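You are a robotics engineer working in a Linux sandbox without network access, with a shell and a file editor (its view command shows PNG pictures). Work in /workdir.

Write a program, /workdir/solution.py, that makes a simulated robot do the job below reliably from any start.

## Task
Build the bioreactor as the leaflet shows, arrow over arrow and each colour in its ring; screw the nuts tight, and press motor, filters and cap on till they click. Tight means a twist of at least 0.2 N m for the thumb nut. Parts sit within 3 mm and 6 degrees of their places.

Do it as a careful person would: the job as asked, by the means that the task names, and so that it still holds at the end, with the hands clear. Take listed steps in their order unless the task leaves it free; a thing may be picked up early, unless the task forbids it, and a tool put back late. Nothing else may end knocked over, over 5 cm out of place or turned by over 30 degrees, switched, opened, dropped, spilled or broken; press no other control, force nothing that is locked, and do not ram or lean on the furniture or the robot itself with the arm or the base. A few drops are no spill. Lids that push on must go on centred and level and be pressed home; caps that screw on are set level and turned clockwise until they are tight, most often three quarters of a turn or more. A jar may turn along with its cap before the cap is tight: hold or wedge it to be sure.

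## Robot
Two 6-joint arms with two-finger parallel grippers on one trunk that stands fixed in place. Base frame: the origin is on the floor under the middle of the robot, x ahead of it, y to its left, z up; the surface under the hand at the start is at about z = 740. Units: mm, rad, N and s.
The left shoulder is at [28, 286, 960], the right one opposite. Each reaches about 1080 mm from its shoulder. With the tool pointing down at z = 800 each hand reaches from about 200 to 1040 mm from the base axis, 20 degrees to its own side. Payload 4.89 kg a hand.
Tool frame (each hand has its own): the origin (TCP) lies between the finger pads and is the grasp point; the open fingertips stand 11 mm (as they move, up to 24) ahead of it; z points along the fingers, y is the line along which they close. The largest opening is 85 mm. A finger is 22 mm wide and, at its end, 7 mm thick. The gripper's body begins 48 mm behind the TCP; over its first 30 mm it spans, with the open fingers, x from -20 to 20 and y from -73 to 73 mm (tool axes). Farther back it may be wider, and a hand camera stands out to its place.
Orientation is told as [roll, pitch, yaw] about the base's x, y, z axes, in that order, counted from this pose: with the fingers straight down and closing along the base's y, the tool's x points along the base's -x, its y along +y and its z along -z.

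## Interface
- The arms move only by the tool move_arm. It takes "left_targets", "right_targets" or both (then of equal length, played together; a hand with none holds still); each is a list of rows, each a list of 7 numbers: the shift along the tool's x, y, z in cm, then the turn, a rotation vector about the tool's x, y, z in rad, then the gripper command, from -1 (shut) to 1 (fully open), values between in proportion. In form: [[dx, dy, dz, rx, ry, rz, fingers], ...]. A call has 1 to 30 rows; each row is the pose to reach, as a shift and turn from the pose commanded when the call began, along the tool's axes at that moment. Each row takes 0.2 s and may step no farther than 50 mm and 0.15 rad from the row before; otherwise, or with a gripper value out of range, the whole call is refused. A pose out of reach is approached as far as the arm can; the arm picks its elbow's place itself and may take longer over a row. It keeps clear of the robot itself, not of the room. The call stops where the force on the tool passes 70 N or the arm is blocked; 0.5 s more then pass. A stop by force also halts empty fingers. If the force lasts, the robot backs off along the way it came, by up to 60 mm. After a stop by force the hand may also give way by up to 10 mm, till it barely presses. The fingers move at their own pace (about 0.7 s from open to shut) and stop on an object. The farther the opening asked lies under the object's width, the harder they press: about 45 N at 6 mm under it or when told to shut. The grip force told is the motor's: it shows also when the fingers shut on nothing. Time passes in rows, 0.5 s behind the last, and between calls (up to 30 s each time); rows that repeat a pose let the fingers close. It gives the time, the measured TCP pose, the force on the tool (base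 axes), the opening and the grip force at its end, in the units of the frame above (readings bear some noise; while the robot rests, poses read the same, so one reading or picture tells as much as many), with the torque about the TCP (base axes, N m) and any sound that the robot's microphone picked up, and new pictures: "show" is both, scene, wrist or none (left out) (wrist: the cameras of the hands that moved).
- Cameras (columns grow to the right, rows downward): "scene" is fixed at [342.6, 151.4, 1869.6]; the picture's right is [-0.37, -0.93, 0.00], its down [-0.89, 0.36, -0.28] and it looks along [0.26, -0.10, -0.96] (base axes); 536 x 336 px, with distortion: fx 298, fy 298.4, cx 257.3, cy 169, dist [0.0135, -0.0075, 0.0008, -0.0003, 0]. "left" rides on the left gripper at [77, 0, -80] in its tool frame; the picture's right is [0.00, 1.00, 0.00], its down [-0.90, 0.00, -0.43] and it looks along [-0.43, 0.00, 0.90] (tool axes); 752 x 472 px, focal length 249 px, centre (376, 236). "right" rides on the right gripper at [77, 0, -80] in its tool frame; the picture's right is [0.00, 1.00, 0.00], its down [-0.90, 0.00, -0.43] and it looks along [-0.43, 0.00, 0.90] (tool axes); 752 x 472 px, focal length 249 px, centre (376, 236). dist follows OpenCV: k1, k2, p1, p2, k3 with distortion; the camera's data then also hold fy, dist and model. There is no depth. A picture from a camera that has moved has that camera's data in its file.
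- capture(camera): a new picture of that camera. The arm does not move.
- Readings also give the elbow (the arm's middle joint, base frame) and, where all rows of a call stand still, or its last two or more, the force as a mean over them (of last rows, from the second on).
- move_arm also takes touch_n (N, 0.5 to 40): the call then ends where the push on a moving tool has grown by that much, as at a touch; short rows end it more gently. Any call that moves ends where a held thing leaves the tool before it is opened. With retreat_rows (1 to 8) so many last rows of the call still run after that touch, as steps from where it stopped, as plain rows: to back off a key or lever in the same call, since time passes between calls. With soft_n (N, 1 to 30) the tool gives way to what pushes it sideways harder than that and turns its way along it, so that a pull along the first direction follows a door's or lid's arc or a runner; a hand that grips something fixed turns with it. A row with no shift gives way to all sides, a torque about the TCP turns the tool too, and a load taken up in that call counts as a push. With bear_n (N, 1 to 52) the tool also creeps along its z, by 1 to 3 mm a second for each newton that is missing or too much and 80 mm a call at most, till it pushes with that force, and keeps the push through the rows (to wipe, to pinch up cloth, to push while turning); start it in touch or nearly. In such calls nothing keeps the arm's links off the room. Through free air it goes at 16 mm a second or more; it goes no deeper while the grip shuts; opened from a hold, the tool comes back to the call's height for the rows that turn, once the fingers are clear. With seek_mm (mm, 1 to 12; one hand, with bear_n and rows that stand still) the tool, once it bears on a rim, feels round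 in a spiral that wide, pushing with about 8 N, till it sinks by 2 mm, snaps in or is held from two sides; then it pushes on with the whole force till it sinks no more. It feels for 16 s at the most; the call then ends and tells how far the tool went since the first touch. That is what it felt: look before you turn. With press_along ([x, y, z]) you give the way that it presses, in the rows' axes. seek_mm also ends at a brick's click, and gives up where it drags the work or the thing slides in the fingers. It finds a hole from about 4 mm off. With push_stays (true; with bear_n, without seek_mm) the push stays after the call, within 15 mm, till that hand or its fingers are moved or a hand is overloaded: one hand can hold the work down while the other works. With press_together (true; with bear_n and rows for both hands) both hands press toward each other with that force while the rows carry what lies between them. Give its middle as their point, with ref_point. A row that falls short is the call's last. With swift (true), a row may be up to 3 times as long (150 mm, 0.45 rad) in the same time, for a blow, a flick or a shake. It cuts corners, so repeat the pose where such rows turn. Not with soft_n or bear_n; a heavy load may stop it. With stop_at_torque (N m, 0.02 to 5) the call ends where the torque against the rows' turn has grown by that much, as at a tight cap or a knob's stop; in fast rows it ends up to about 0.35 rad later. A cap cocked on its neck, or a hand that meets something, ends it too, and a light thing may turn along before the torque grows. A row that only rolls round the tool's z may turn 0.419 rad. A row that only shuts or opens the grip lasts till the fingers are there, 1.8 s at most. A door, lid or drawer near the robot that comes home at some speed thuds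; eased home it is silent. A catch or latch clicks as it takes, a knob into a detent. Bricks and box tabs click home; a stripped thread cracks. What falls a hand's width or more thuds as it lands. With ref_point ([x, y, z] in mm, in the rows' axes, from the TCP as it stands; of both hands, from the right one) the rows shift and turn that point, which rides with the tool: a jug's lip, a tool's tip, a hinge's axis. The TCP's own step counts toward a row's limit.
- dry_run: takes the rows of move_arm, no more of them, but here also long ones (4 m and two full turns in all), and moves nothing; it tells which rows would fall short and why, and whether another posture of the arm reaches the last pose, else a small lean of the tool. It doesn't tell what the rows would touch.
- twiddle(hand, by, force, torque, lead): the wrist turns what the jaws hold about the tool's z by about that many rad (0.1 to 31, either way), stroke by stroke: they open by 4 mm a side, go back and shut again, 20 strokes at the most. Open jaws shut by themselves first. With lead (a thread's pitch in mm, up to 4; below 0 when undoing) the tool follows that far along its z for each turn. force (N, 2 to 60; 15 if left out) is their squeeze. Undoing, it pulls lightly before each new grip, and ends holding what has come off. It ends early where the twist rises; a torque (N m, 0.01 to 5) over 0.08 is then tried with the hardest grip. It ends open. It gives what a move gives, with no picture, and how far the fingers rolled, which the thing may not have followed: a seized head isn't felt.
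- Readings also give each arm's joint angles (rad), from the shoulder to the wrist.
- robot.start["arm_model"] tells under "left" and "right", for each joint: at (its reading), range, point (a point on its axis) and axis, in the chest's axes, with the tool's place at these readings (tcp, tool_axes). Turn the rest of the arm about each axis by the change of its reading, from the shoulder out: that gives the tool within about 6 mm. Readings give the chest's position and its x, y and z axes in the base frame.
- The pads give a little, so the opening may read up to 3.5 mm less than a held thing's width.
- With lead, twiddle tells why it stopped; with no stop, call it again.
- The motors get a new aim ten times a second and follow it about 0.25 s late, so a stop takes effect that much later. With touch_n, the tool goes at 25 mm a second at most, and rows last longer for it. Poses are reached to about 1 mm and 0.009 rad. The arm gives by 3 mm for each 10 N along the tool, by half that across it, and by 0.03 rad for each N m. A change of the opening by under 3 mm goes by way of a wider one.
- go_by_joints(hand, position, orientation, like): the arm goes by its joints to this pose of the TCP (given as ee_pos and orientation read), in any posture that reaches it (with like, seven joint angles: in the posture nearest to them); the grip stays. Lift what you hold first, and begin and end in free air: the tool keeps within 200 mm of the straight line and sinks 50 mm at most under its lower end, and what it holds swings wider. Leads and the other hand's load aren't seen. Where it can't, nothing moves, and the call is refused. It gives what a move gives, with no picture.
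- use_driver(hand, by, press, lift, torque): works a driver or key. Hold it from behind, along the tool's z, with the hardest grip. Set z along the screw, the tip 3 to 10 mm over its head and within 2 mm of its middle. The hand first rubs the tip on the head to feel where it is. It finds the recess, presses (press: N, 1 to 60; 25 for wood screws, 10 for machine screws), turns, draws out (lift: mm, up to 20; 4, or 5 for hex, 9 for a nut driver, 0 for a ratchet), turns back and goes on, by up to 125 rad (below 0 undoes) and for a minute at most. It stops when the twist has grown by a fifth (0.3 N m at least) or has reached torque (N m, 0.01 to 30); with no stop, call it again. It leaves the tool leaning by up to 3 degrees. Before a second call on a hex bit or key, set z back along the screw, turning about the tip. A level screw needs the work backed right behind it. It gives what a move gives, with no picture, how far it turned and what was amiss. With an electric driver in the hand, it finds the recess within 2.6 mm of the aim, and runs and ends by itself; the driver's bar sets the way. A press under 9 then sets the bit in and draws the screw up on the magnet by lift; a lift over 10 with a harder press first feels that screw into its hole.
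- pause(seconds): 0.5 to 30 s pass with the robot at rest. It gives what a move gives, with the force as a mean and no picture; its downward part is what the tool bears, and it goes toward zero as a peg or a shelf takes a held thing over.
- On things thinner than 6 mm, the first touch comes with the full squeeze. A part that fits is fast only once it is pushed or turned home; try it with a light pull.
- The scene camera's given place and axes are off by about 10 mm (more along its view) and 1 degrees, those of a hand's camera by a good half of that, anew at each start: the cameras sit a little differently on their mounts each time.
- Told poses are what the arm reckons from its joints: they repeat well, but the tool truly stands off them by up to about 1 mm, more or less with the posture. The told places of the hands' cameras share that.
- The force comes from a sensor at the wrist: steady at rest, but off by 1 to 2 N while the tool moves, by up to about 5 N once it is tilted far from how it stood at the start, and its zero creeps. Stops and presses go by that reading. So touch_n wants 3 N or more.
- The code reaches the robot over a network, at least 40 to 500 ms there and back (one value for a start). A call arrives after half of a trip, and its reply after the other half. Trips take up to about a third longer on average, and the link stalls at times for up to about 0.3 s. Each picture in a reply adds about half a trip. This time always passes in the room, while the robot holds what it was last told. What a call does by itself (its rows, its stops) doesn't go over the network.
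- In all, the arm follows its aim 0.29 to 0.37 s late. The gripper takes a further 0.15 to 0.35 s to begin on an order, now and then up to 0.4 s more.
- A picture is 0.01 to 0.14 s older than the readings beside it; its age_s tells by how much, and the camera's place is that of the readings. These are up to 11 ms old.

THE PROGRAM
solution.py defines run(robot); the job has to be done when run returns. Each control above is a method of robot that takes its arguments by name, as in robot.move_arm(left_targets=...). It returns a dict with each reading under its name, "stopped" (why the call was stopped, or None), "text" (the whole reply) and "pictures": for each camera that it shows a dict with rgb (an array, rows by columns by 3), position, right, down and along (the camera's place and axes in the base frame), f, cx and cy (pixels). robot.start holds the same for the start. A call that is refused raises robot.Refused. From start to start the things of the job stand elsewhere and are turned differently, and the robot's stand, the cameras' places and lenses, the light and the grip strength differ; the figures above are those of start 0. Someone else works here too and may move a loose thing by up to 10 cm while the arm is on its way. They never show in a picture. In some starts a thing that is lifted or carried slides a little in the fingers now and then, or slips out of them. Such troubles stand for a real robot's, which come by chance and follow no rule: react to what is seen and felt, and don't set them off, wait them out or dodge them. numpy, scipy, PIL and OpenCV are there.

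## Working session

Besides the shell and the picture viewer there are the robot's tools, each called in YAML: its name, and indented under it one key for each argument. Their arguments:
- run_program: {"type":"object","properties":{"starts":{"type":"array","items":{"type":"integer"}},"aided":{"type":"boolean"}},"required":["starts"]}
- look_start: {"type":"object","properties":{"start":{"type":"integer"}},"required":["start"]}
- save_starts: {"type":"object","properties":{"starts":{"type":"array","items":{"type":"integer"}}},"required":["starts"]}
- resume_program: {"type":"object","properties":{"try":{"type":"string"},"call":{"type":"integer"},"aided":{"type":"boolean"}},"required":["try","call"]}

Start 0 reads:
time: 0.0
left_ee_pos: [534.7, 169.4, 1048.1]
left_orientation: [0.0, 0.0, 0.0]
left_force: [0.0, 0.0, 0.0]
left_torque: [0.0, 0.0, 0.0]
left_gripper_width: 85.3
left_grip_force: 0.0
left_joint angles: [0.234, 0.093, 0.0, 1.719, 1.812, 1.571, 0.232]
left_elbow: [96.0, 404.0, 1383.1]
right_ee_pos: [616.0, -280.8, 1060.9]
right_orientation: [0.0, 0.0, 0.0]
right_force: [0.0, 0.0, 0.0]
right_torque: [0.0, 0.0, 0.0]
right_gripper_width: 85.3
right_grip_force: 0.1
right_joint angles: [0.009, 0.171, 0.0, 1.593, 1.765, 1.571, 0.009]
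right_elbow: [133.0, -412.2, 1379.0]
chest position: [0.1, 0.1, 960.1]
chest axes: [[1.0, 0.0, 0.0], [0.0, 1.0, 0.0], [0.0, 0.0, 1.0]]
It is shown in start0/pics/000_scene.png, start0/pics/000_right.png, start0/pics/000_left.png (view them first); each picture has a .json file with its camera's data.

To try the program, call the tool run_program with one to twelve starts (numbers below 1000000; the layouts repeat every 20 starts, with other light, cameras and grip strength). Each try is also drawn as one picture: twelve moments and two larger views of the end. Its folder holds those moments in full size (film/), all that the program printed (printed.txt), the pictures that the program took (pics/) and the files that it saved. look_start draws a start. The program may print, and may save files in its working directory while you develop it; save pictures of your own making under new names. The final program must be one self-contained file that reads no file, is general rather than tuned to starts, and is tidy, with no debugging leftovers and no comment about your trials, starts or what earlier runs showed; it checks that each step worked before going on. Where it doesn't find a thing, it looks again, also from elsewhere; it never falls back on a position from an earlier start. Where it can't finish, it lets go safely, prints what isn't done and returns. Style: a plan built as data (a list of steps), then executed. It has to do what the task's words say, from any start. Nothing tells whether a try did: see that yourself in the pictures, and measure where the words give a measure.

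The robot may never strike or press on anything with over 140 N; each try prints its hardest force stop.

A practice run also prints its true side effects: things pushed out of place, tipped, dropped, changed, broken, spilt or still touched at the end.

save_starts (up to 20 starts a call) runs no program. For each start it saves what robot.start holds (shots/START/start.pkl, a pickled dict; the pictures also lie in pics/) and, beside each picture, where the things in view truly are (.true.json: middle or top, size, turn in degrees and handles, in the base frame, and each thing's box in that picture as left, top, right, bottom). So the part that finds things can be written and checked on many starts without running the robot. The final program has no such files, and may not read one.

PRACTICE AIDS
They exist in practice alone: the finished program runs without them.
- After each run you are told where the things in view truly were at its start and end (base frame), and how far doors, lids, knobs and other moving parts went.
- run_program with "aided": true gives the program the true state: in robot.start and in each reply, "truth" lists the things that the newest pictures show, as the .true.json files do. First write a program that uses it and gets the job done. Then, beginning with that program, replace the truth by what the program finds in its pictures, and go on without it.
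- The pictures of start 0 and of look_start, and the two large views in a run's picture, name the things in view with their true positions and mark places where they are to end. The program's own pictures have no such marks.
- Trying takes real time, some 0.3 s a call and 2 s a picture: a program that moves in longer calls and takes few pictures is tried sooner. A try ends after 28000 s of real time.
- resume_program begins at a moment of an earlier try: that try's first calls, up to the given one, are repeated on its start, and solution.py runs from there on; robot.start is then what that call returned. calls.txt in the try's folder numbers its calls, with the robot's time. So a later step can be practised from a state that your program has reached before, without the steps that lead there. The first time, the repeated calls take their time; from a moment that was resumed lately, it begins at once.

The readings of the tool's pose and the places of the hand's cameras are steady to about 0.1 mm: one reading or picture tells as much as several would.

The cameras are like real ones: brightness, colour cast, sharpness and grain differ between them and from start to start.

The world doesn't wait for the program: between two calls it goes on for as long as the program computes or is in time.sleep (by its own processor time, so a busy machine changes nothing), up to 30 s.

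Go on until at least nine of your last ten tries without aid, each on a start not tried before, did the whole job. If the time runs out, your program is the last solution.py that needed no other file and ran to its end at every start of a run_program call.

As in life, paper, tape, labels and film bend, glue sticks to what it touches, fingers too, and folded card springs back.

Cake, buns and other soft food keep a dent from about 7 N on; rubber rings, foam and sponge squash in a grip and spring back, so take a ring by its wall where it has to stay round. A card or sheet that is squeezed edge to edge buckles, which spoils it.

```bash
cd /workdir; ls -laR . | head -50; cat start0/pics/*.json; nproc; free -g; python3 -c "import cv2, scipy, numpy; print(cv2.__version__, scipy.__version__, numpy.__version__)"; pip list 2>/dev/null
```

```text
.:
total 16
drwxr-xr-x  4 agent agent 4096 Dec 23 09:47 .
drwxr-xr-x 22 root  root  4096 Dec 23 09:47 ..
drwxr-xr-x  2 agent agent 4096 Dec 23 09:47 pics
drwxr-xr-x  3 agent agent 4096 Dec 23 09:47 start0

./pics:
total 8
drwxr-xr-x 2 agent agent 4096 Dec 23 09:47 .
drwxr-xr-x 4 agent agent 4096 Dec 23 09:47 ..

./start0:
total 12
drwxr-xr-x 3 agent agent 4096 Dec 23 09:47 .
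drwxr-xr-x 4 agent agent 4096 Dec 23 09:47 ..
drwxr-xr-x 2 agent agent 4096 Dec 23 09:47 pics

./start0/pics:
total 1272
drwxr-xr-x 2 agent agent   4096 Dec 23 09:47 .
drwxr-xr-x 3 agent agent   4096 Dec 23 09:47 ..
-rw-r--r-- 1 agent agent    195 Jan  1  1970 000_left.json
-rw-r--r-- 1 agent agent 485614 Jan  1  1970 000_left.png
-rw-r--r-- 1 agent agent    191 Jan  1  1970 000_right.json
-rw-r--r-- 1 agent agent 534813 Jan  1  1970 000_right.png
-rw-r--r-- 1 agent agent    276 Jan  1  1970 000_scene.json
-rw-r--r-- 1 agent agent 254261 Jan  1  1970 000_scene.png
{"position": [458.7, 169.4, 1128.9], "right": [0.0004, 1.0, -0.0008], "down": [0.9026, -0.0001, 0.4304], "along": [0.4304, -0.0008, -0.9026], "f": 248.9, "cx": 376.0, "cy": 236.0, "age_s": 0.032}{"position": [538.6, -281.7, 1141.2], "right": [0.0001, 1.0, 0.0001], "down": [0.9029, -0.0002, 0.4298], "along": [0.4298, 0.0, -0.9029], "f": 248.9, "cx": 376.0, "cy": 236.0, "age_s": 0.031}{"position": [342.6, 151.4, 1869.6], "right": [-0.3745, -0.9272, 0.0], "down": [-0.8911, 0.3599, -0.2763], "along": [0.2562, -0.1035, -0.9611], "f": 298.0, "cx": 257.3, "cy": 169.0, "fy": 298.4, "dist": [0.0135, -0.0075, 0.0008, -0.0003, 0], "model": "radial", "age_s": 0.032}2
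               total        used        free      shared  buff/cache   available
Mem:               3           0           3           0           0           3
Swap:              0           0           0
4.12.0 1.16.1 2.3.5
```

View /workdir/start0/pics/000_scene.png

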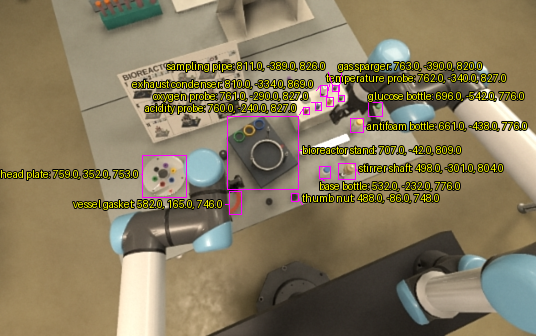

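View /workdir/start0/pics/000_left.png

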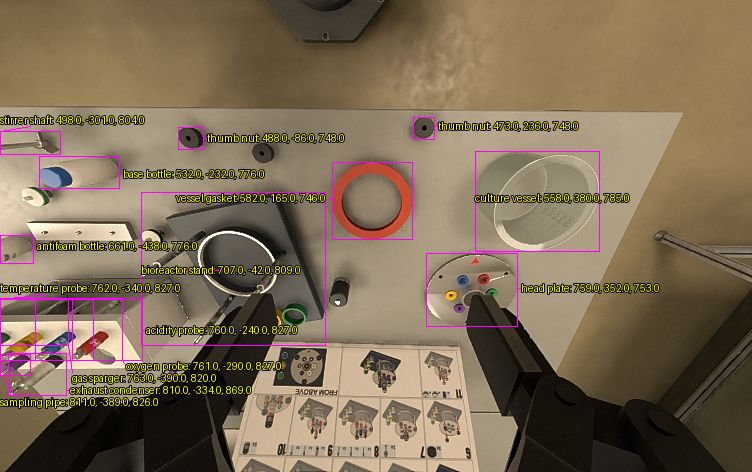

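View /workdir/start0/pics/000_right.png

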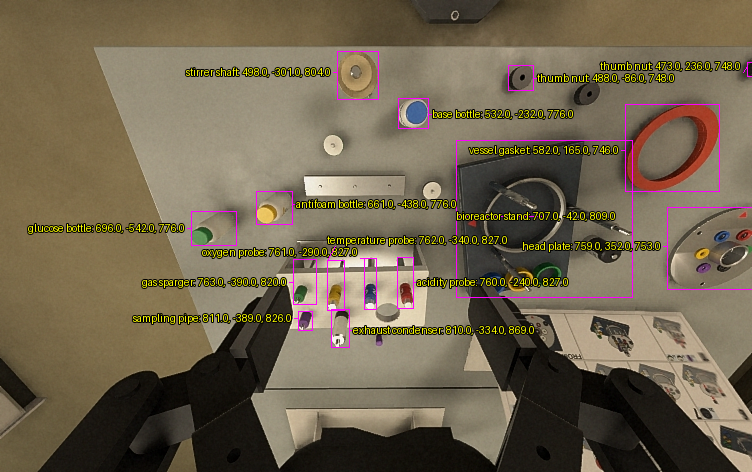

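save_starts:
  starts: [0,1,2,3,4,5,6,7,8,9,10,11,12,13,14,15,16,17,18,19]

```text
shots/0: start.pkl, pics/000_scene.true.json, pics/000_right.true.json, pics/000_left.true.json
shots/1: start.pkl, pics/000_scene.true.json, pics/000_right.true.json, pics/000_left.true.json
shots/2: start.pkl, pics/000_scene.true.json, pics/000_right.true.json, pics/000_left.true.json
shots/3: start.pkl, pics/000_scene.true.json, pics/000_right.true.json, pics/000_left.true.json
shots/4: start.pkl, pics/000_scene.true.json, pics/000_right.true.json, pics/000_left.true.json
shots/5: start.pkl, pics/000_scene.true.json, pics/000_right.true.json, pics/000_left.true.json
shots/6: start.pkl, pics/000_scene.true.json, pics/000_right.true.json, pics/000_left.true.json
shots/7: start.pkl, pics/000_scene.true.json, pics/000_right.true.json, pics/000_left.true.json
shots/8: start.pkl, pics/000_scene.true.json, pics/000_right.true.json, pics/000_left.true.json
shots/9: start.pkl, pics/000_scene.true.json, pics/000_right.true.json, pics/000_left.true.json
shots/10: start.pkl, pics/000_scene.true.json, pics/000_right.true.json, pics/000_left.true.json
shots/11: start.pkl, pics/000_scene.true.json, pics/000_right.true.json, pics/000_left.true.json
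shots/12: start.pkl, pics/000_scene.true.json, pics/000_right.true.json, pics/000_left.true.json
shots/13: start.pkl, pics/000_scene.true.json, pics/000_right.true.json, pics/000_left.true.json
shots/14: start.pkl, pics/000_scene.true.json, pics/000_right.true.json, pics/000_left.true.json
shots/15: start.pkl, pics/000_scene.true.json, pics/000_right.true.json, pics/000_left.true.json
shots/16: start.pkl, pics/000_scene.true.json, pics/000_right.true.json, pics/000_left.true.json
shots/17: start.pkl, pics/000_scene.true.json, pics/000_right.true.json, pics/000_left.true.json
shots/18: start.pkl, pics/000_scene.true.json, pics/000_right.true.json, pics/000_left.true.json
shots/19: start.pkl, pics/000_scene.true.json, pics/000_right.true.json, pics/000_left.true.json
```

look_start:
  start: 1

```text
time: 0.0
left_ee_pos: [517.5, 214.8, 1132.4]
left_orientation: [0.0, 0.0, 0.0]
left_force: [0.0, 0.0, 0.0]
left_torque: [0.0, 0.0, 0.0]
left_gripper_width: 85.3
left_grip_force: 0.1
left_joint angles: [0.152, -0.021, 0.0, 1.618, 1.597, 1.571, 0.152]
left_elbow: [50.9, 413.9, 1384.9]
right_ee_pos: [532.3, -176.5, 1131.6]
right_orientation: [0.002, 0.0, -0.002]
right_force: [0.0, 0.0, 0.0]
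right_torque: [0.0, 0.0, 0.0]
right_gripper_width: 85.3
right_grip_force: 0.0
right_joint angles: [0.222, 0.052, 0.0, 1.546, 1.599, 1.569, 0.222]
right_elbow: [79.8, -407.9, 1384.0]
chest position: [-0.1, -0.2, 960.0]
chest axes: [[1.0, 0.0, 0.0], [0.0, 1.0, 0.0], [0.0, 0.0, 1.0]]
pictures: runs/002_start1/pics/000_scene.png, runs/002_start1/pics/000_right.png, runs/002_start1/pics/000_left.png
```

```bash
cd /workdir; ls -R shots/0; cat shots/0/pics/000_left.true.json; echo; cat shots/0/pics/000_right.true.json; echo; cat shots/0/pics/000_scene.true.json; python3 -c "
import pickle
d=pickle.load(open('shots/0/start.pkl','rb'))
for k,v in d.items():
    if k=='pictures':
        for c,p in v.items(): print(c,{a:(b if a!='rgb' else b.shape) for a,b in p.items()})
    else: print(k,v)
"
```

```text
shots/0:
pics
start.pkl

shots/0/pics:
000_left.json
000_left.png
000_left.true.json
000_right.json
000_right.png
000_right.true.json
000_scene.json
000_scene.png
000_scene.true.json
{"time_s": 0.0, "things": [{"name": "bioreactor stand", "centre": [707.0, -42.0, 809.0], "size": [250.0, 180.0, 137.0], "yaw": 12.0, "tilt": 0, "foot_top_z": [740.0, 877.0], "box": [141, 192, 325, 345]}, {"name": "base bottle", "centre": [532.0, -232.0, 776.0], "size": [33.0, 33.0, 73.0], "yaw": 20.0, "tilt": 0, "foot_top_z": [740.0, 813.0], "box": [39, 156, 119, 188]}, {"name": "antifoam bottle", "centre": [661.0, -438.0, 776.0], "size": [33.0, 33.0, 73.0], "yaw": 104.0, "tilt": 0, "foot_top_z": [740.0, 813.0], "box": [0, 235, 33, 263]}, {"name": "glucose bottle", "centre": [696.0, -542.0, 776.0], "size": [33.0, 33.0, 73.0], "yaw": 49.0, "tilt": 0, "foot_top_z": [740.0, 813.0]}, {"name": "culture vessel", "centre": [558.0, 380.0, 785.0], "size": [124.0, 124.0, 90.0], "yaw": 147.0, "tilt": 0, "foot_top_z":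 [740.0, 830.0], "box": [475, 151, 599, 251]}, {"name": "vessel gasket", "centre": [582.0, 165.0, 746.0], "size": [124.0, 124.0, 12.0], "yaw": -102.0, "tilt": 0, "foot_top_z": [740.0, 752.0], "box": [332, 162, 412, 239]}, {"name": "head plate", "centre": [759.0, 352.0, 753.0], "size": [168.0, 168.0, 25.0], "yaw": -86.0, "tilt": 0, "foot_top_z": [740.0, 765.0], "box": [426, 253, 517, 326]}, {"name": "acidity probe", "centre": [760.0, -240.0, 827.0], "size": [16.0, 16.0, 119.0], "yaw": -89.0, "tilt": 0, "foot_top_z": [768.0, 887.0], "box": [72, 299, 142, 360]}, {"name": "oxygen probe", "centre": [761.0, -290.0, 827.0], "size": [16.0, 16.0, 119.0], "yaw": -89.0, "tilt": 0, "foot_top_z": [768.0, 887.0], "box": [35, 298, 122, 360]}, {"name": "temperature probe", "centre": [762.0, -340.0, 827.0], "size": [16.0, 16.0, 119.0], "yaw": -89.0, "tilt": 0, "foot_top_z": [768.0, 887.0], "box": [0, 299, 93, 360]}, {"name": "gas sparger", "centre": [763.0, -390.0, 820.0], "size": [16.0, 16.0, 113.0], "yaw": -89.0, "tilt": 0, "foot_top_z": [764.0, 877.0], "box": [0, 298, 68, 345]}, {"name": "sampling pipe", "centre": [811.0, -389.0, 826.0], "size": [16.0, 16.0, 101.0], "yaw": -89.0, "tilt": 0, "foot_top_z": [776.0, 877.0], "box": [0, 354, 30, 375]}, {"name": "exhaust condenser", "centre": [810.0, -334.0, 869.0], "size": [20.0, 20.0, 75.0], "yaw": -89.0, "tilt": 0, "foot_top_z": [832.0, 907.0], "box": [8, 353, 66, 395]}, {"name": "stirrer shaft", "centre": [498.0, -301.0, 804.0], "size": [41.0, 41.0, 128.0], "yaw": 167.0, "tilt": 0, "foot_top_z": [740.0, 868.0], "box": [0, 131, 60, 154]}, {"name": "thumb nut", "centre": [473.0, 236.0, 748.0], "size": [27.0, 27.0, 16.0], "yaw": 176.0, "tilt": 0, "foot_top_z": [740.0, 756.0], "box": [413, 117, 434, 139]}, {"name": "thumb nut", "centre": [488.0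, -86.0, 748.0], "size": [27.0, 27.0, 16.0], "yaw": -98.0, "tilt": 0, "foot_top_z": [740.0, 756.0], "box": [178, 127, 203, 149]}]}
{"time_s": 0.0, "things": [{"name": "bioreactor stand", "centre": [707.0, -42.0, 809.0], "size": [250.0, 180.0, 137.0], "yaw": 12.0, "tilt": 0, "foot_top_z": [740.0, 877.0], "box": [456, 140, 632, 297]}, {"name": "base bottle", "centre": [532.0, -232.0, 776.0], "size": [33.0, 33.0, 73.0], "yaw": 20.0, "tilt": 0, "foot_top_z": [740.0, 813.0], "box": [398, 98, 428, 128]}, {"name": "antifoam bottle", "centre": [661.0, -438.0, 776.0], "size": [33.0, 33.0, 73.0], "yaw": 104.0, "tilt": 0, "foot_top_z": [740.0, 813.0], "box": [256, 191, 292, 224]}, {"name": "glucose bottle", "centre": [696.0, -542.0, 776.0], "size": [33.0, 33.0, 73.0], "yaw": 49.0, "tilt": 0, "foot_top_z": [740.0, 813.0], "box": [191, 211, 236, 245]}, {"name": "culture vessel", "centre": [558.0, 380.0, 785.0], "size": [124.0, 124.0, 90.0], "yaw": 147.0, "tilt": 0, "foot_top_z": [740.0, 830.0]}, {"name": "vessel gasket", "centre": [582.0, 165.0, 746.0], "size": [124.0, 124.0, 12.0], "yaw": -102.0, "tilt": 0, "foot_top_z": [740.0, 752.0], "box": [625, 104, 719, 191]}, {"name": "head plate", "centre": [759.0, 352.0, 753.0], "size": [168.0, 168.0, 25.0], "yaw": -86.0, "tilt": 0, "foot_top_z": [740.0, 765.0], "box": [667, 207, 752, 289]}, {"name": "acidity probe", "centre": [760.0, -240.0, 827.0], "size": [16.0, 16.0, 119.0], "yaw": -89.0, "tilt": 0, "foot_top_z": [768.0, 887.0], "box": [397, 257, 413, 308]}, {"name": "oxygen probe", "centre": [761.0, -290.0, 827.0], "size": [16.0, 16.0, 119.0], "yaw": -89.0, "tilt": 0, "foot_top_z": [768.0, 887.0], "box": [364, 258, 376, 309]}, {"name": "temperature probe", "centre": [762.0, -340.0, 827.0], "size": [16.0, 16.0, 119.0], "yaw": -89.0, "tilt":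 0, "foot_top_z": [768.0, 887.0], "box": [327, 260, 344, 310]}, {"name": "gas sparger", "centre": [763.0, -390.0, 820.0], "size": [16.0, 16.0, 113.0], "yaw": -89.0, "tilt": 0, "foot_top_z": [764.0, 877.0], "box": [293, 259, 316, 304]}, {"name": "sampling pipe", "centre": [811.0, -389.0, 826.0], "size": [16.0, 16.0, 101.0], "yaw": -89.0, "tilt": 0, "foot_top_z": [776.0, 877.0], "box": [298, 311, 312, 330]}, {"name": "exhaust condenser", "centre": [810.0, -334.0, 869.0], "size": [20.0, 20.0, 75.0], "yaw": -89.0, "tilt": 0, "foot_top_z": [832.0, 907.0], "box": [331, 309, 349, 347]}, {"name": "stirrer shaft", "centre": [498.0, -301.0, 804.0], "size": [41.0, 41.0, 128.0], "yaw": 167.0, "tilt": 0, "foot_top_z": [740.0, 868.0], "box": [337, 51, 378, 99]}, {"name": "thumb nut", "centre": [473.0, 236.0, 748.0], "size": [27.0, 27.0, 16.0], "yaw": 176.0, "tilt": 0, "foot_top_z": [740.0, 756.0], "box": [747, 62, 752, 76]}, {"name": "thumb nut", "centre": [488.0, -86.0, 748.0], "size": [27.0, 27.0, 16.0], "yaw": -98.0, "tilt": 0, "foot_top_z": [740.0, 756.0], "box": [508, 65, 533, 90]}]}
{"time_s": 0.0, "things": [{"name": "bioreactor stand", "centre": [707.0, -42.0, 809.0], "size": [250.0, 180.0, 137.0], "yaw": 12.0, "tilt": 0, "foot_top_z": [740.0, 877.0], "box": [227, 116, 298, 189]}, {"name": "base bottle", "centre": [532.0, -232.0, 776.0], "size": [33.0, 33.0, 73.0], "yaw": 20.0, "tilt": 0, "foot_top_z": [740.0, 813.0], "box": [319, 166, 330, 178]}, {"name": "antifoam bottle", "centre": [661.0, -438.0, 776.0], "size": [33.0, 33.0, 73.0], "yaw": 104.0, "tilt": 0, "foot_top_z": [740.0, 813.0], "box": [350, 118, 363, 132]}, {"name": "glucose bottle", "centre": [696.0, -542.0, 776.0], "size": [33.0, 33.0, 73.0], "yaw": 49.0, "tilt": 0, "foot_top_z": [740.0, 813.0], "box": [368, 102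, 382, 116]}, {"name": "culture vessel", "centre": [558.0, 380.0, 785.0], "size": [124.0, 124.0, 90.0], "yaw": 147.0, "tilt": 0, "foot_top_z": [740.0, 830.0]}, {"name": "vessel gasket", "centre": [582.0, 165.0, 746.0], "size": [124.0, 124.0, 12.0], "yaw": -102.0, "tilt": 0, "foot_top_z": [740.0, 752.0], "box": [229, 191, 241, 214]}, {"name": "head plate", "centre": [759.0, 352.0, 753.0], "size": [168.0, 168.0, 25.0], "yaw": -86.0, "tilt": 0, "foot_top_z": [740.0, 765.0], "box": [142, 155, 186, 197]}, {"name": "acidity probe", "centre": [760.0, -240.0, 827.0], "size": [16.0, 16.0, 119.0], "yaw": -89.0, "tilt": 0, "foot_top_z": [768.0, 887.0], "box": [303, 107, 309, 114]}, {"name": "oxygen probe", "centre": [761.0, -290.0, 827.0], "size": [16.0, 16.0, 119.0], "yaw": -89.0, "tilt": 0, "foot_top_z": [768.0, 887.0], "box": [315, 102, 321, 110]}, {"name": "temperature probe", "centre": [762.0, -340.0, 827.0], "size": [16.0, 16.0, 119.0], "yaw": -89.0, "tilt": 0, "foot_top_z": [768.0, 887.0], "box": [326, 97, 333, 106]}, {"name": "gas sparger", "centre": [763.0, -390.0, 820.0], "size": [16.0, 16.0, 113.0], "yaw": -89.0, "tilt": 0, "foot_top_z": [764.0, 877.0], "box": [338, 95, 344, 101]}, {"name": "sampling pipe", "centre": [811.0, -389.0, 826.0], "size": [16.0, 16.0, 101.0], "yaw": -89.0, "tilt": 0, "foot_top_z": [776.0, 877.0], "box": [332, 85, 338, 91]}, {"name": "exhaust condenser", "centre": [810.0, -334.0, 869.0], "size": [20.0, 20.0, 75.0], "yaw": -89.0, "tilt": 0, "foot_top_z": [832.0, 907.0], "box": [320, 85, 327, 96]}, {"name": "stirrer shaft", "centre": [498.0, -301.0, 804.0], "size": [41.0, 41.0, 128.0], "yaw": 167.0, "tilt": 0, "foot_top_z": [740.0, 868.0], "box": [338, 163, 355, 179]}, {"name": "thumb nut", "centre": [473.0, 236.0, 748.0], "size": [27.0, 27.0, 16.0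], "yaw": 176.0, "tilt": 0, "foot_top_z": [740.0, 756.0]}, {"name": "thumb nut", "centre": [488.0, -86.0, 748.0], "size": [27.0, 27.0, 16.0], "yaw": -98.0, "tilt": 0, "foot_top_z": [740.0, 756.0], "box": [291, 193, 298, 201]}]}stopped None
text time: 0.0
left_ee_pos: [534.7, 169.4, 1048.1]
left_orientation: [0.0, 0.0, 0.0]
left_force: [0.0, 0.0, 0.0]
left_torque: [0.0, 0.0, 0.0]
left_gripper_width: 85.3
left_grip_force: 0.0
left_joint angles: [0.234, 0.093, 0.0, 1.719, 1.812, 1.571, 0.232]
left_elbow: [96.0, 404.0, 1383.1]
right_ee_pos: [616.0, -280.8, 1060.9]
right_orientation: [0.0, 0.0, 0.0]
right_force: [0.0, 0.0, 0.0]
right_torque: [0.0, 0.0, 0.0]
right_gripper_width: 85.3
right_grip_force: 0.1
right_joint angles: [0.009, 0.171, 0.0, 1.593, 1.765, 1.571, 0.009]
right_elbow: [133.0, -412.2, 1379.0]
chest position: [0.1, 0.1, 960.1]
chest axes: [[1.0, 0.0, 0.0], [0.0, 1.0, 0.0], [0.0, 0.0, 1.0]]
time 0.0
left_ee_pos [534.7, 169.4, 1048.1]
left_orientation [0.0, 0.0, 0.0]
left_force [0.0, 0.0, 0.0]
left_torque [0.0, 0.0, 0.0]
left_gripper_width 85.3
left_grip_force 0.0
left_joint angles [0.234, 0.093, 0.0, 1.719, 1.812, 1.571, 0.232]
left_elbow [96.0, 404.0, 1383.1]
right_ee_pos [616.0, -280.8, 1060.9]
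right_orientation [0.0, 0.0, 0.0]
right_force [0.0, 0.0, 0.0]
right_torque [0.0, 0.0, 0.0]
right_gripper_width 85.3
right_grip_force 0.1
right_joint angles [0.009, 0.171, 0.0, 1.593, 1.765, 1.571, 0.009]
right_elbow [133.0, -412.2, 1379.0]
chest position [0.1, 0.1, 960.1]
chest axes [[1.0, 0.0, 0.0], [0.0, 1.0, 0.0], [0.0, 0.0, 1.0]]
scene {'position': array([ 342.6,  151.4, 1869.6]), 'right': array([-0.3745, -0.9272,  0.    ]), 'down': array([-0.8911,  0.3599, -0.2763]), 'along': array([ 0.2562, -0.1035, -0.9611]), 'f': 298.0, 'cx': 257.3, 'cy': 169.0, 'fy': 298.4, 'dist': array([ 0.0135, -0.0075,  0.0008, -0.0003,  0.    ]), 'model': 'radial', 'age_s': 0.032, 'rgb': (336, 536, 3)}
right {'position': array([ 538.6, -281.7, 1141.2]), 'right': array([1.e-04, 1.e+00, 1.e-04]), 'down': array([ 9.029e-01, -2.000e-04,  4.298e-01]), 'along': array([ 0.4298,  0.    , -0.9029]), 'f': 248.9, 'cx': 376.0, 'cy': 236.0, 'age_s': 0.031, 'rgb': (472, 752, 3)}
left {'position': array([ 458.7,  169.4, 1128.9]), 'right': array([ 4.e-04,  1.e+00, -8.e-04]), 'down': array([ 9.026e-01, -1.000e-04,  4.304e-01]), 'along': array([ 4.304e-01, -8.000e-04, -9.026e-01]), 'f': 248.9, 'cx': 376.0, 'cy': 236.0, 'age_s': 0.032, 'rgb': (472, 752, 3)}
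arm_model {'left': {'at': [0.23318, 0.0918, 0.0, 1.71915, 1.81183, 1.57027, 0.23283], 'range': [[-2.96706, 2.96706], [-1.65806, 1.95477], [0.0, 0.0], [0.03491, 2.86234], [-1.15192, 4.76475], [-2.96706, 2.96706], [-3.05433, 3.05433]], 'point': [[60.0, 420.0, 0.0], [28.1, 285.7, 0.0], [28.1, 285.7, 0.0], [96.3, 404.2, 423.2], [466.7, 316.2, 329.9], [437.4, 192.6, 329.9], [534.7, 169.5, 230.0]], 'axis': [[0.0, 0.0, -1.0], [0.2311, 0.9729, 0.0], [0.0, 0.0, 0.0], [0.2311, 0.9729, 0.0], [-0.2311, -0.9729, 0.0], [0.9729, -0.2311, 0.0008], [-0.0007, 0.0007, 1.0]], 'slides': [False, False, False, False, False, False, False], 'tcp': [534.8, 169.4, 88.0], 'tool_axes': [[-1.0, 0.0003, -0.0007], [0.0003, 1.0, -0.0007], [0.0007, -0.0007, -1.0]]}, 'right': {'at': [0.00925, 0.17191, 0.0, 1.59331, 1.76488, 1.57062, 0.00908], 'range': [[-2.96706, 2.96706], [-1.65806, 1.95477], [0.0, 0.0], [0.03491, 2.86234], [-1.15192, 4.76475], [-2.96706, 2.96706], [-3.05433, 3.05433]], 'point': [[60.0, -420.0, 0.0], [58.7, -282.0, 0.0], [58.7, -282.0, 0.0], [132.6, -412.3, 418.7], [517.2, -408.7, 343.0], [516.0, -281.7, 343.0], [616.0, -280.8, 243.0]], 'axis': [[0.0, 0.0, 1.0], [-0.0093, 1.0, 0.0], [0.0, 0.0, 0.0], [-0.0093, 1.0, 0.0], [0.0093, -1.0, 0.0], [-1.0, -0.0093, 0.0003], [-0.0003, 0.0001, -1.0]], 'slides': [False, False, False, False, False, False, False], 'tcp': [616.0, -280.8, 100.9], 'tool_axes': [[-1.0, -0.0003, 0.0003], [-0.0003, 1.0, 0.0001], [-0.0003, 0.0001, -1.0]]}}
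```

View /workdir/runs/002_start1/pics/000_left.png

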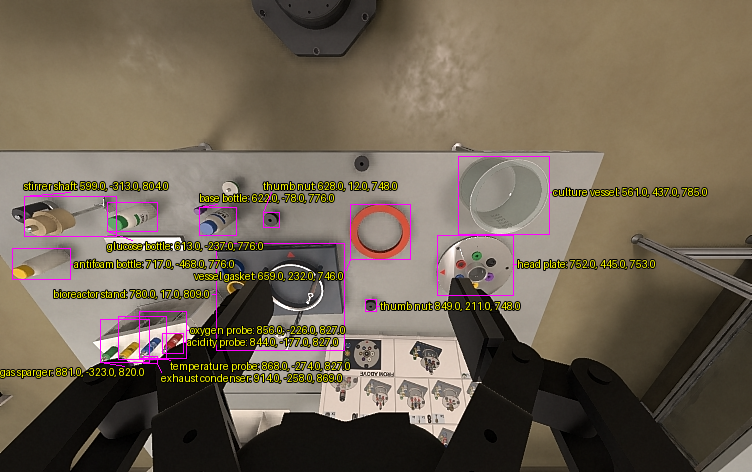

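View /workdir/runs/002_start1/pics/000_right.png

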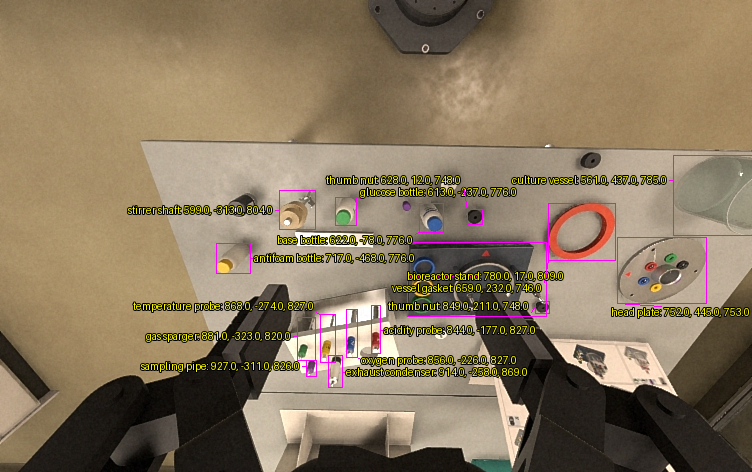

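```bash
cd /workdir; mkdir -p tmp; cat > tmp/mont.py <<'E'
import pickle, cv2, numpy as np, json
ims=[]
for s in range(20):
    d=pickle.load(open(f'shots/{s}/start.pkl','rb'))
    p=d['pictures']['scene']
    im=p['rgb'][:,:,::-1].copy()
    cv2.putText(im,str(s),(5,20),0,0.7,(0,255,255),2)
    ims.append(im)
    print(s,im.shape,p['position'],p['f'],d['left_ee_pos'],d['right_ee_pos'], d['pictures']['left']['f'], d['pictures']['left']['rgb'].shape, d['pictures']['right']['f'], 'dist' in d['pictures']['left'])
ims=[cv2.resize(i,(536,336)) for i in ims]
for k in range(2):
    sub=ims[k*10:k*10+10]+[ims[0]*0]*2
    cv2.imwrite(f'tmp/m{k}.png',np.vstack([np.hstack(sub[r*3:r*3+3]) for r in range(4)]))
for s in range(20):
    t={}
    for c in ['left','right','scene']:
        for th in json.load(open(f'shots/{s}/pics/000_{c}.true.json'))['things']:
            t[(th['name'],tuple(th['centre']))]=th
    print(s,'; '.join(f"{k[0][:8]} {int(k[1][0])},{int(k[1][1])},{int(k[1][2])} y{int(v['yaw'])}" for k,v in t.items() if k[0] not in ('oxygen probe','temperature probe','gas sparger','sampling pipe','exhaust condenser')))
E
python3 tmp/mont.py
```

```text
0 (336, 536, 3) [ 342.6  151.4 1869.6] 298.0 [534.7, 169.4, 1048.1] [616.0, -280.8, 1060.9] 248.9 (472, 752, 3) 248.9 False
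1 (336, 536, 3) [ 498.2  349.7 1900.7] 289.0 [517.5, 214.8, 1132.4] [532.3, -176.5, 1131.6] 248.9 (472, 752, 3) 248.9 False
2 (336, 536, 3) [ 356.1   50.9 1896.7] 405.5 [553.3, 89.2, 1030.2] [672.3, -416.2, 1064.4] 248.9 (472, 752, 3) 248.9 False
3 (336, 536, 3) [ 403.8 -785.4 1491. ] 370.9 [550.8, 104.3, 1134.8] [601.6, -311.8, 1109.5] 248.9 (472, 752, 3) 248.9 False
4 (336, 536, 3) [ 225.8 -172.7 2241.6] 456.8 [571.8, 186.5, 1112.6] [522.6, -202.8, 1123.8] 248.9 (472, 752, 3) 248.9 False
5 (336, 536, 3) [ 243.3  164.4 2265.7] 456.8 [553.3, 88.4, 1090.7] [627.6, -405.7, 1094.7] 248.9 (472, 752, 3) 248.9 False
6 (336, 536, 3) [ 227.6  -50.6 1870.8] 388.8 [547.8, 119.7, 1069.9] [624.7, -354.9, 1118.4] 248.9 (472, 752, 3) 248.9 False
7 (336, 536, 3) [  84.3  596.7 2040.8] 363.3 [538.7, 154.1, 1117.9] [500.6, -252.6, 1120.4] 248.9 (472, 752, 3) 248.9 False
8 (336, 536, 3) [ 386.7  848.3 1427.6] 329.0 [533.1, 172.9, 1128.1] [503.7, -246.0, 1122.2] 248.9 (472, 752, 3) 248.9 False
9 (336, 536, 3) [ 187.3  396.6 2229. ] 389.8 [641.4, 368.5, 1054.3] [533.8, -170.5, 1105.9] 248.9 (472, 752, 3) 248.9 False
10 (336, 536, 3) [ 326.    96.4 1883.2] 344.5 [557.5, 57.4, 1047.6] [698.0, -407.7, 1031.8] 248.9 (472, 752, 3) 248.9 False
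11 (336, 536, 3) [ 193.1  306.6 2186.8] 407.7 [568.4, 203.3, 1114.8] [558.3, -291.9, 1060.4] 248.9 (472, 752, 3) 248.9 False
12 (336, 536, 3) [   7.7 -138.2 2194. ] 456.8 [548.1, 116.4, 1029.2] [577.6, -415.2, 1110.8] 248.9 (472, 752, 3) 248.9 False
13 (336, 536, 3) [ 497.    10.4 1888.9] 364.0 [473.6, 25.8, 1135.2] [469.2, -383.0, 1052.9] 248.9 (472, 752, 3) 248.9 False
14 (336, 536, 3) [  -6.9  692.2 1447.3] 456.8 [651.7, 315.9, 1040.0] [605.0, -266.5, 1107.5] 248.9 (472, 752, 3) 248.9 False
15 (336, 536, 3) [ 448.4  986.  1188.2] 424.1 [578.3, 285.4, 1121.8] [534.7, -167.8, 1060.8] 248.9 (472, 752, 3) 248.9 False
16 (336, 536, 3) [ 552.5  170.2 1881.5] 296.9 [569.9, 181.2, 1136.2] [560.5, -284.9, 1094.2] 248.9 (472, 752, 3) 248.9 False
17 (336, 536, 3) [ 372.6  -27.2 1862.6] 433.9 [545.7, 128.6, 1137.6] [512.7, -302.8, 1109.0] 248.9 (472, 752, 3) 248.9 False
18 (336, 536, 3) [ 366.4  -77.6 1922.8] 411.2 [631.6, 208.2, 1050.9] [542.0, -325.4, 1070.6] 248.9 (472, 752, 3) 248.9 False
19 (336, 536, 3) [ 309.5  -52.  1883.4] 322.3 [501.4, 250.8, 1110.2] [618.4, -306.3, 1037.6] 248.9 (472, 752, 3) 248.9 False
0 bioreact 707,-42,809 y12; base bot 532,-232,776 y20; antifoam 661,-438,776 y104; glucose  696,-542,776 y49; culture  558,380,785 y147; vessel g 582,165,746 y-102; head pla 759,352,753 y-86; acidity  760,-240,827 y-89; stirrer  498,-301,804 y167; thumb nu 473,236,748 y176; thumb nu 488,-86,748 y-98
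1 bioreact 780,17,809 y-88; base bot 622,-78,776 y-101; antifoam 717,-468,776 y34; glucose  613,-237,776 y123; culture  561,437,785 y102; vessel g 659,232,746 y-87; head pla 752,445,753 y4; acidity  844,-177,827 y-76; stirrer  599,-313,804 y37; thumb nu 849,211,748 y-28; thumb nu 628,12,748 y-111
2 bioreact 733,-39,809 y-84; base bot 496,50,776 y-120; antifoam 627,-462,776 y79; glucose  502,-192,776 y-172; culture  545,365,785 y-90; vessel g 553,221,746 y-88; head pla 739,266,753 y-96; acidity  741,-255,827 y-90; stirrer  861,-253,804 y-140; thumb nu 555,-57,748 y64; thumb nu 579,63,748 y-46
3 bioreact 834,-17,809 y-84; base bot 626,-390,776 y-178; antifoam 728,-459,776 y-177; glucose  798,-507,776 y144; culture  661,302,785 y1; vessel g 643,119,746 y3; head pla 833,288,753 y-87; acidity  818,-274,827 y-87; stirrer  1038,-376,804 y111; thumb nu 640,-117,748 y176; thumb nu 683,-45,748 y-168
4 bioreact 787,3,809 y-8; base bot 612,-100,776 y175; antifoam 629,-239,776 y152; glucose  957,-350,776 y140; culture  580,548,785 y-159; vessel g 598,307,746 y-101; head pla 792,421,753 y3; acidity  791,-155,827 y-90; stirrer  696,-152,765 y92; thumb nu 533,43,748 y-106; thumb nu 618,55,748 y-70
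5 bioreact 715,-60,809 y-91; base bot 533,-161,776 y-117; antifoam 647,-429,776 y-85; glucose  525,-385,776 y-65; culture  558,432,785 y-90; vessel g 562,229,746 y-77; head pla 743,204,753 y-90; acidity  733,-262,827 y-89; stirrer  860,-143,804 y69; thumb nu 526,108,748 y112; thumb nu 568,-273,748 y101
6 bioreact 643,-16,809 y-98; base bot 478,-116,776 y-79; antifoam 417,-297,776 y79; glucose  471,-292,776 y-9; culture  541,463,785 y5; vessel g 439,231,746 y-80; head pla 650,253,753 y180; acidity  641,-205,827 y-90; stirrer  839,-233,804 y-156; thumb nu 395,-81,748 y134; thumb nu 498,-2,748 y-30
7 bioreact 723,19,809 y-87; base bot 579,-341,776 y170; antifoam 596,-481,776 y164; glucose  517,-297,776 y-1; culture  544,462,785 y-92; vessel g 540,278,746 y-163; head pla 754,304,753 y73; acidity  833,-221,827 y-76; stirrer  873,-79,804 y-39; thumb nu 533,-186,748 y-156; thumb nu 523,103,748 y-16
8 bioreact 762,15,809 y-90; base bot 630,-266,776 y-170; antifoam 557,-129,776 y34; glucose  605,-365,776 y-87; culture  601,425,785 y-82; vessel g 591,230,746 y-13; head pla 776,387,753 y0; acidity  791,-205,827 y-90; stirrer  958,-169,804 y57; thumb nu 739,189,748 y-18; thumb nu 930,-45,748 y146
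9 bioreact 660,73,809 y21; base bot 625,-432,776 y25; antifoam 508,-215,776 y-172; glucose  598,-356,776 y87; culture  534,583,785 y154; vessel g 517,292,746 y-90; head pla 700,380,753 y-167; acidity  680,-163,827 y-91; stirrer  748,-415,804 y5; thumb nu 476,177,748 y174; thumb nu 510,441,748 y94
10 bioreact 814,20,809 y90; base bot 855,-240,776 y87; antifoam 589,-416,776 y-14; glucose  638,-555,776 y-42; culture  632,262,785 y-111; vessel g 632,-33,746 y172; head pla 827,283,753 y-177; acidity  829,-315,827 y-89; stirrer  946,-223,804 y-19; thumb nu 610,-218,748 y-71; thumb nu 673,-275,748 y-32
11 bioreact 675,16,809 y-91; base bot 508,-196,776 y42; antifoam 447,53,776 y136; glucose  494,-407,776 y-40; culture  469,493,785 y-92; vessel g 660,253,746 y67; head pla 640,456,753 y4; acidity  665,-232,827 y-85; stirrer  670,-180,813 y114; thumb nu 454,242,748 y-58; thumb nu 494,-44,748 y7
12 bioreact 612,-85,809 y-90; base bot 469,-43,776 y146; antifoam 478,-196,776 y-81; glucose  709,-504,776 y-177; culture  477,353,785 y136; vessel g 476,159,746 y-17; head pla 670,228,753 y-88; acidity  653,-276,827 y-95; stirrer  789,-428,804 y157; thumb nu 480,-136,748 y-138; thumb nu 751,-121,748 y73
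13 bioreact 762,-135,809 y-90; base bot 561,-544,776 y-85; antifoam 591,-156,776 y157; glucose  633,-562,776 y-17; culture  581,312,785 y153; vessel g 603,73,746 y-92; head pla 786,199,753 y180; acidity  760,-381,827 y-88; stirrer  627,-274,804 y-140; thumb nu 872,41,748 y-48; thumb nu 719,37,748 y5
14 bioreact 712,34,809 y86; base bot 547,-162,776 y59; antifoam 500,54,776 y-173; glucose  567,-298,776 y-74; culture  579,464,785 y-78; vessel g 567,272,746 y117; head pla 756,350,753 y-90; acidity  733,-153,827 y-86; stirrer  509,-337,804 y-85; thumb nu 685,199,748 y-119; thumb nu 452,-35,748 y112
15 bioreact 598,22,809 y-88; base bot 434,-183,776 y-175; antifoam 810,-226,776 y-128; glucose  386,-80,776 y-130; culture  429,383,785 y162; vessel g 418,227,746 y88; head pla 634,343,753 y-18; acidity  621,-175,827 y-94; stirrer  792,-376,804 y-147; thumb nu 468,-95,748 y144; thumb nu 407,68,748 y178
16 bioreact 823,-52,809 y-86; base bot 662,-115,776 y145; antifoam 667,-246,776 y-100; glucose  656,-187,776 y147; culture  655,375,785 y-91; vessel g 644,194,746 y-98; head pla 840,262,753 y163; acidity  844,-255,827 y-97; stirrer  753,-500,804 y-163; thumb nu 686,-39,748 y-113; thumb nu 952,67,748 y88
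17 bioreact 797,-57,809 y-100; base bot 553,-184,776 y56; antifoam 644,-150,776 y-76; glucose  541,-519,776 y144; culture  610,366,785 y23; vessel g 585,125,746 y-88; head pla 809,238,753 y-85; acidity  791,-305,827 y-90; stirrer  564,-399,804 y166; thumb nu 572,-45,748 y77; thumb nu 620,-47,748 y160
18 bioreact 670,-5,809 y-91; base bot 513,-196,776 y85; antifoam 868,-211,776 y-33; glucose  697,-497,776 y129; culture  499,454,785 y-65; vessel g 467,220,746 y-99; head pla 690,306,753 y3; acidity  681,-213,827 y-87; stirrer  444,-172,804 y-111; thumb nu 430,80,748 y157; thumb nu 516,-45,748 y159
19 bioreact 701,43,809 y93; base bot 487,-146,776 y-178; antifoam 571,-233,776 y-179; glucose  664,-385,776 y-119; culture  553,462,785 y-150; vessel g 554,278,746 y-81; head pla 758,366,753 y-176; acidity  821,-193,827 y-56; stirrer  586,-464,804 y48; thumb nu 517,68,748 y-135; thumb nu 556,-128,748 y15
```

View /workdir/tmp/m0.png

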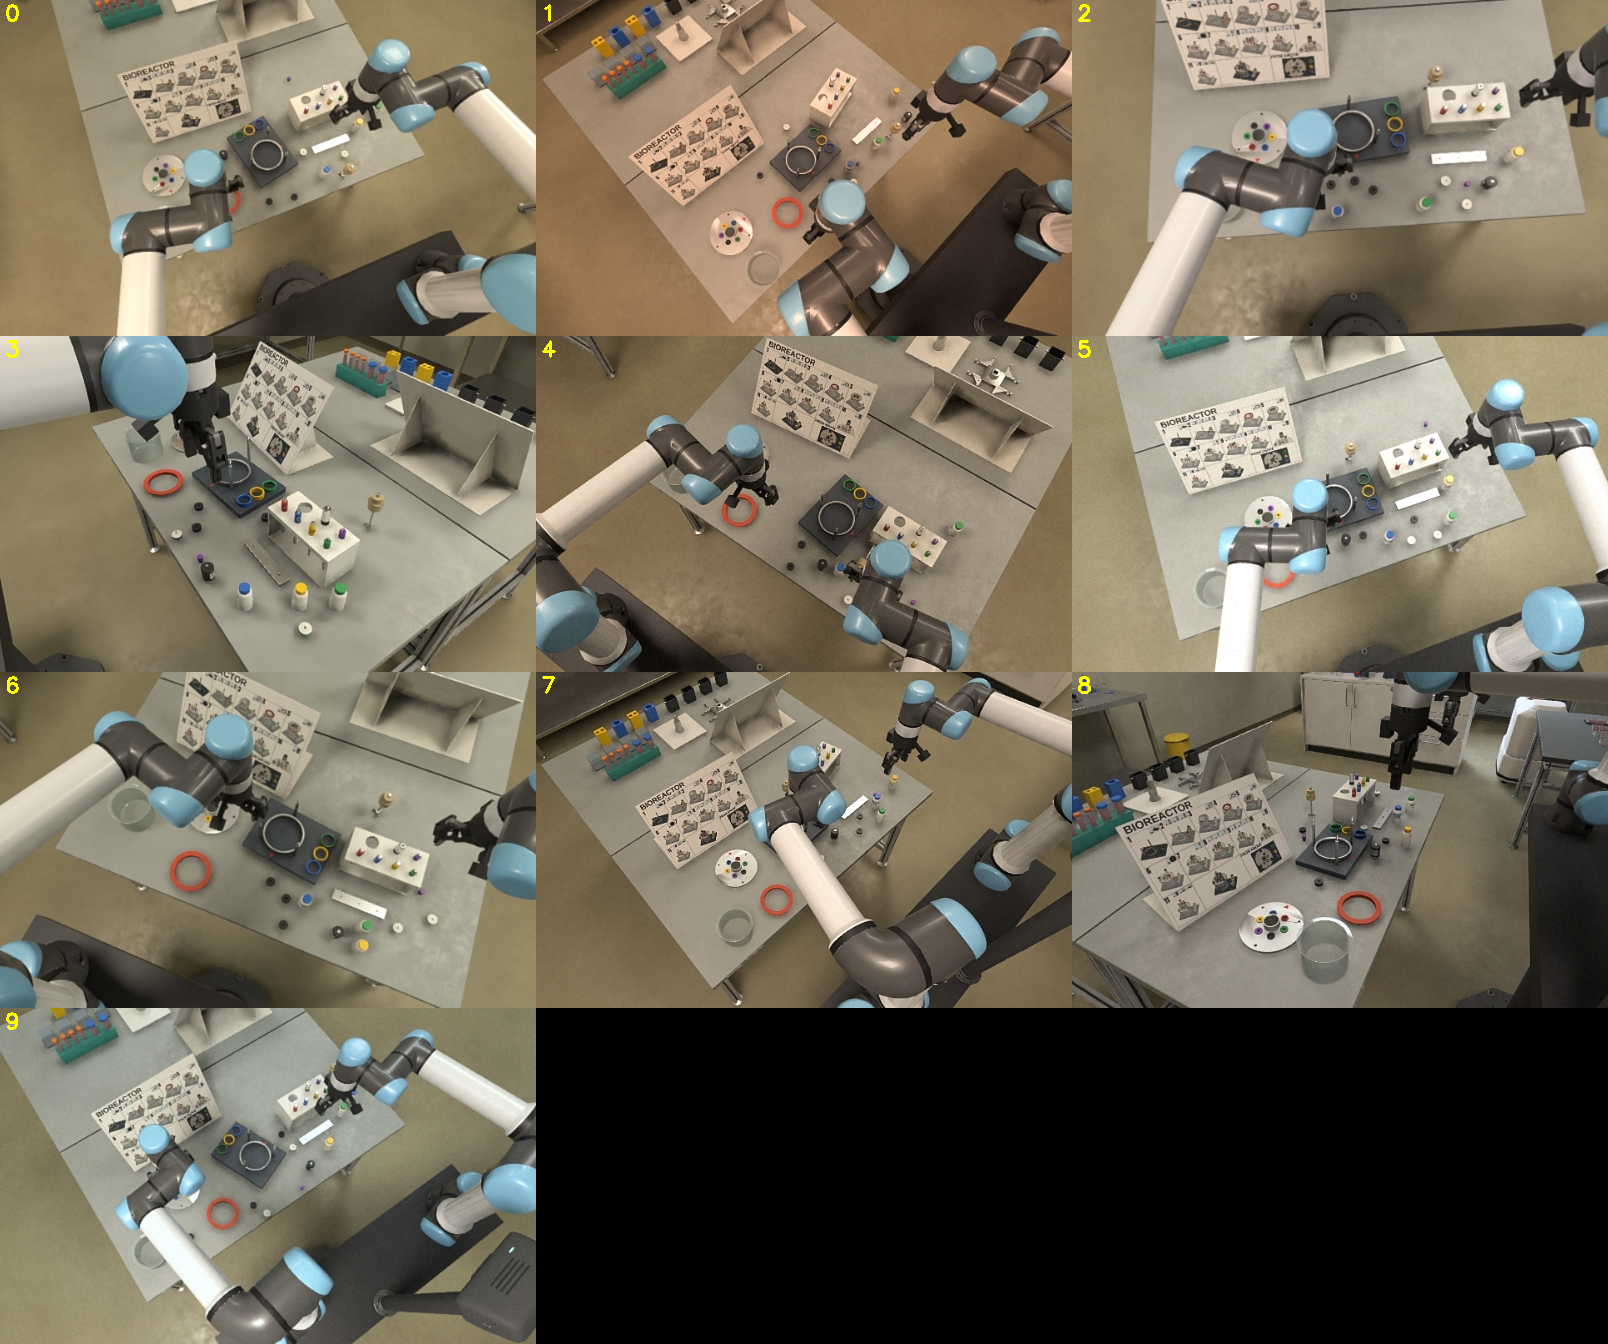

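```bash
cd /workdir; cat > lib0.py <<'E'
import numpy as np, cv2, pickle
from scipy.spatial.transform import Rotation as Rot
R0=np.diag([-1.,1,-1])
def rpy(o): return Rot.from_euler('xyz',o).as_matrix()@R0
CAM=np.array([77.,0,-80])
class Bot:
    def __init__(s,robot):
        s.r=robot; s.last=robot.start; s.n=0
        s.p={h:np.array(robot.start[h+'_ee_pos'],float) for h in('left','right')}
        s.R={h:rpy(robot.start[h+'_orientation']) for h in('left','right')}
        s.g={'left':1.,'right':1.}
    def go(s,h,p=None,R=None,g=None,step=40,**kw):
        p=s.p[h] if p is None else np.array(p,float); R=s.R[h] if R is None else R
        if g is not None: s.g[h]=g
        d=s.R[h].T@(p-s.p[h]); w=Rot.from_matrix(s.R[h].T@R).as_rotvec()
        n=int(max(1,np.ceil(np.linalg.norm(d)/step),np.ceil(np.linalg.norm(w)/0.14)))
        assert n<=30
        rows=[list(d*k/n/10)+list(w*k/n)+[s.g[h]] for k in range(1,n+1)]
        o=s.r.move_arm(**{h+'_targets':rows},**kw)
        s.last=o
        s.p[h]=p; s.R[h]=R
        e=np.array(o[h+'_ee_pos'])-p
        if o['stopped'] or np.linalg.norm(e)>3:
            print('STOP',o['stopped'],e,o['text'][:600]); s.p[h]=np.array(o[h+'_ee_pos']); s.R[h]=rpy(o[h+'_orientation'])
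        return o
    def cam(s,h,c,o):
        R=rpy(o); return s.go(h,np.array(c)-R@CAM,R)
    def snap(s,h,name):
        o=s.r.capture(camera=h); p=o['pictures'][h]
        pickle.dump((p,{k:v for k,v in o.items() if k!='pictures'}),open(name+'.pkl','wb'))
        return p
E
cat > ex.py <<'E'
def run(robot):
    b=Bot(robot)
    b.go('right',[550,-420,1100])
    b.cam('left',[700,140,1080],[0,-0.6,0]); b.snap('left','a0')
    b.cam('left',[780,140,1020],[0,-0.6,0]); b.snap('left','a1')
    b.cam('left',[780,240,1020],[0,-0.6,0]); b.snap('left','a2')
    print(b.last['text'])
E
cat lib0.py ex.py > solution.py
```

```text
(no output)
```

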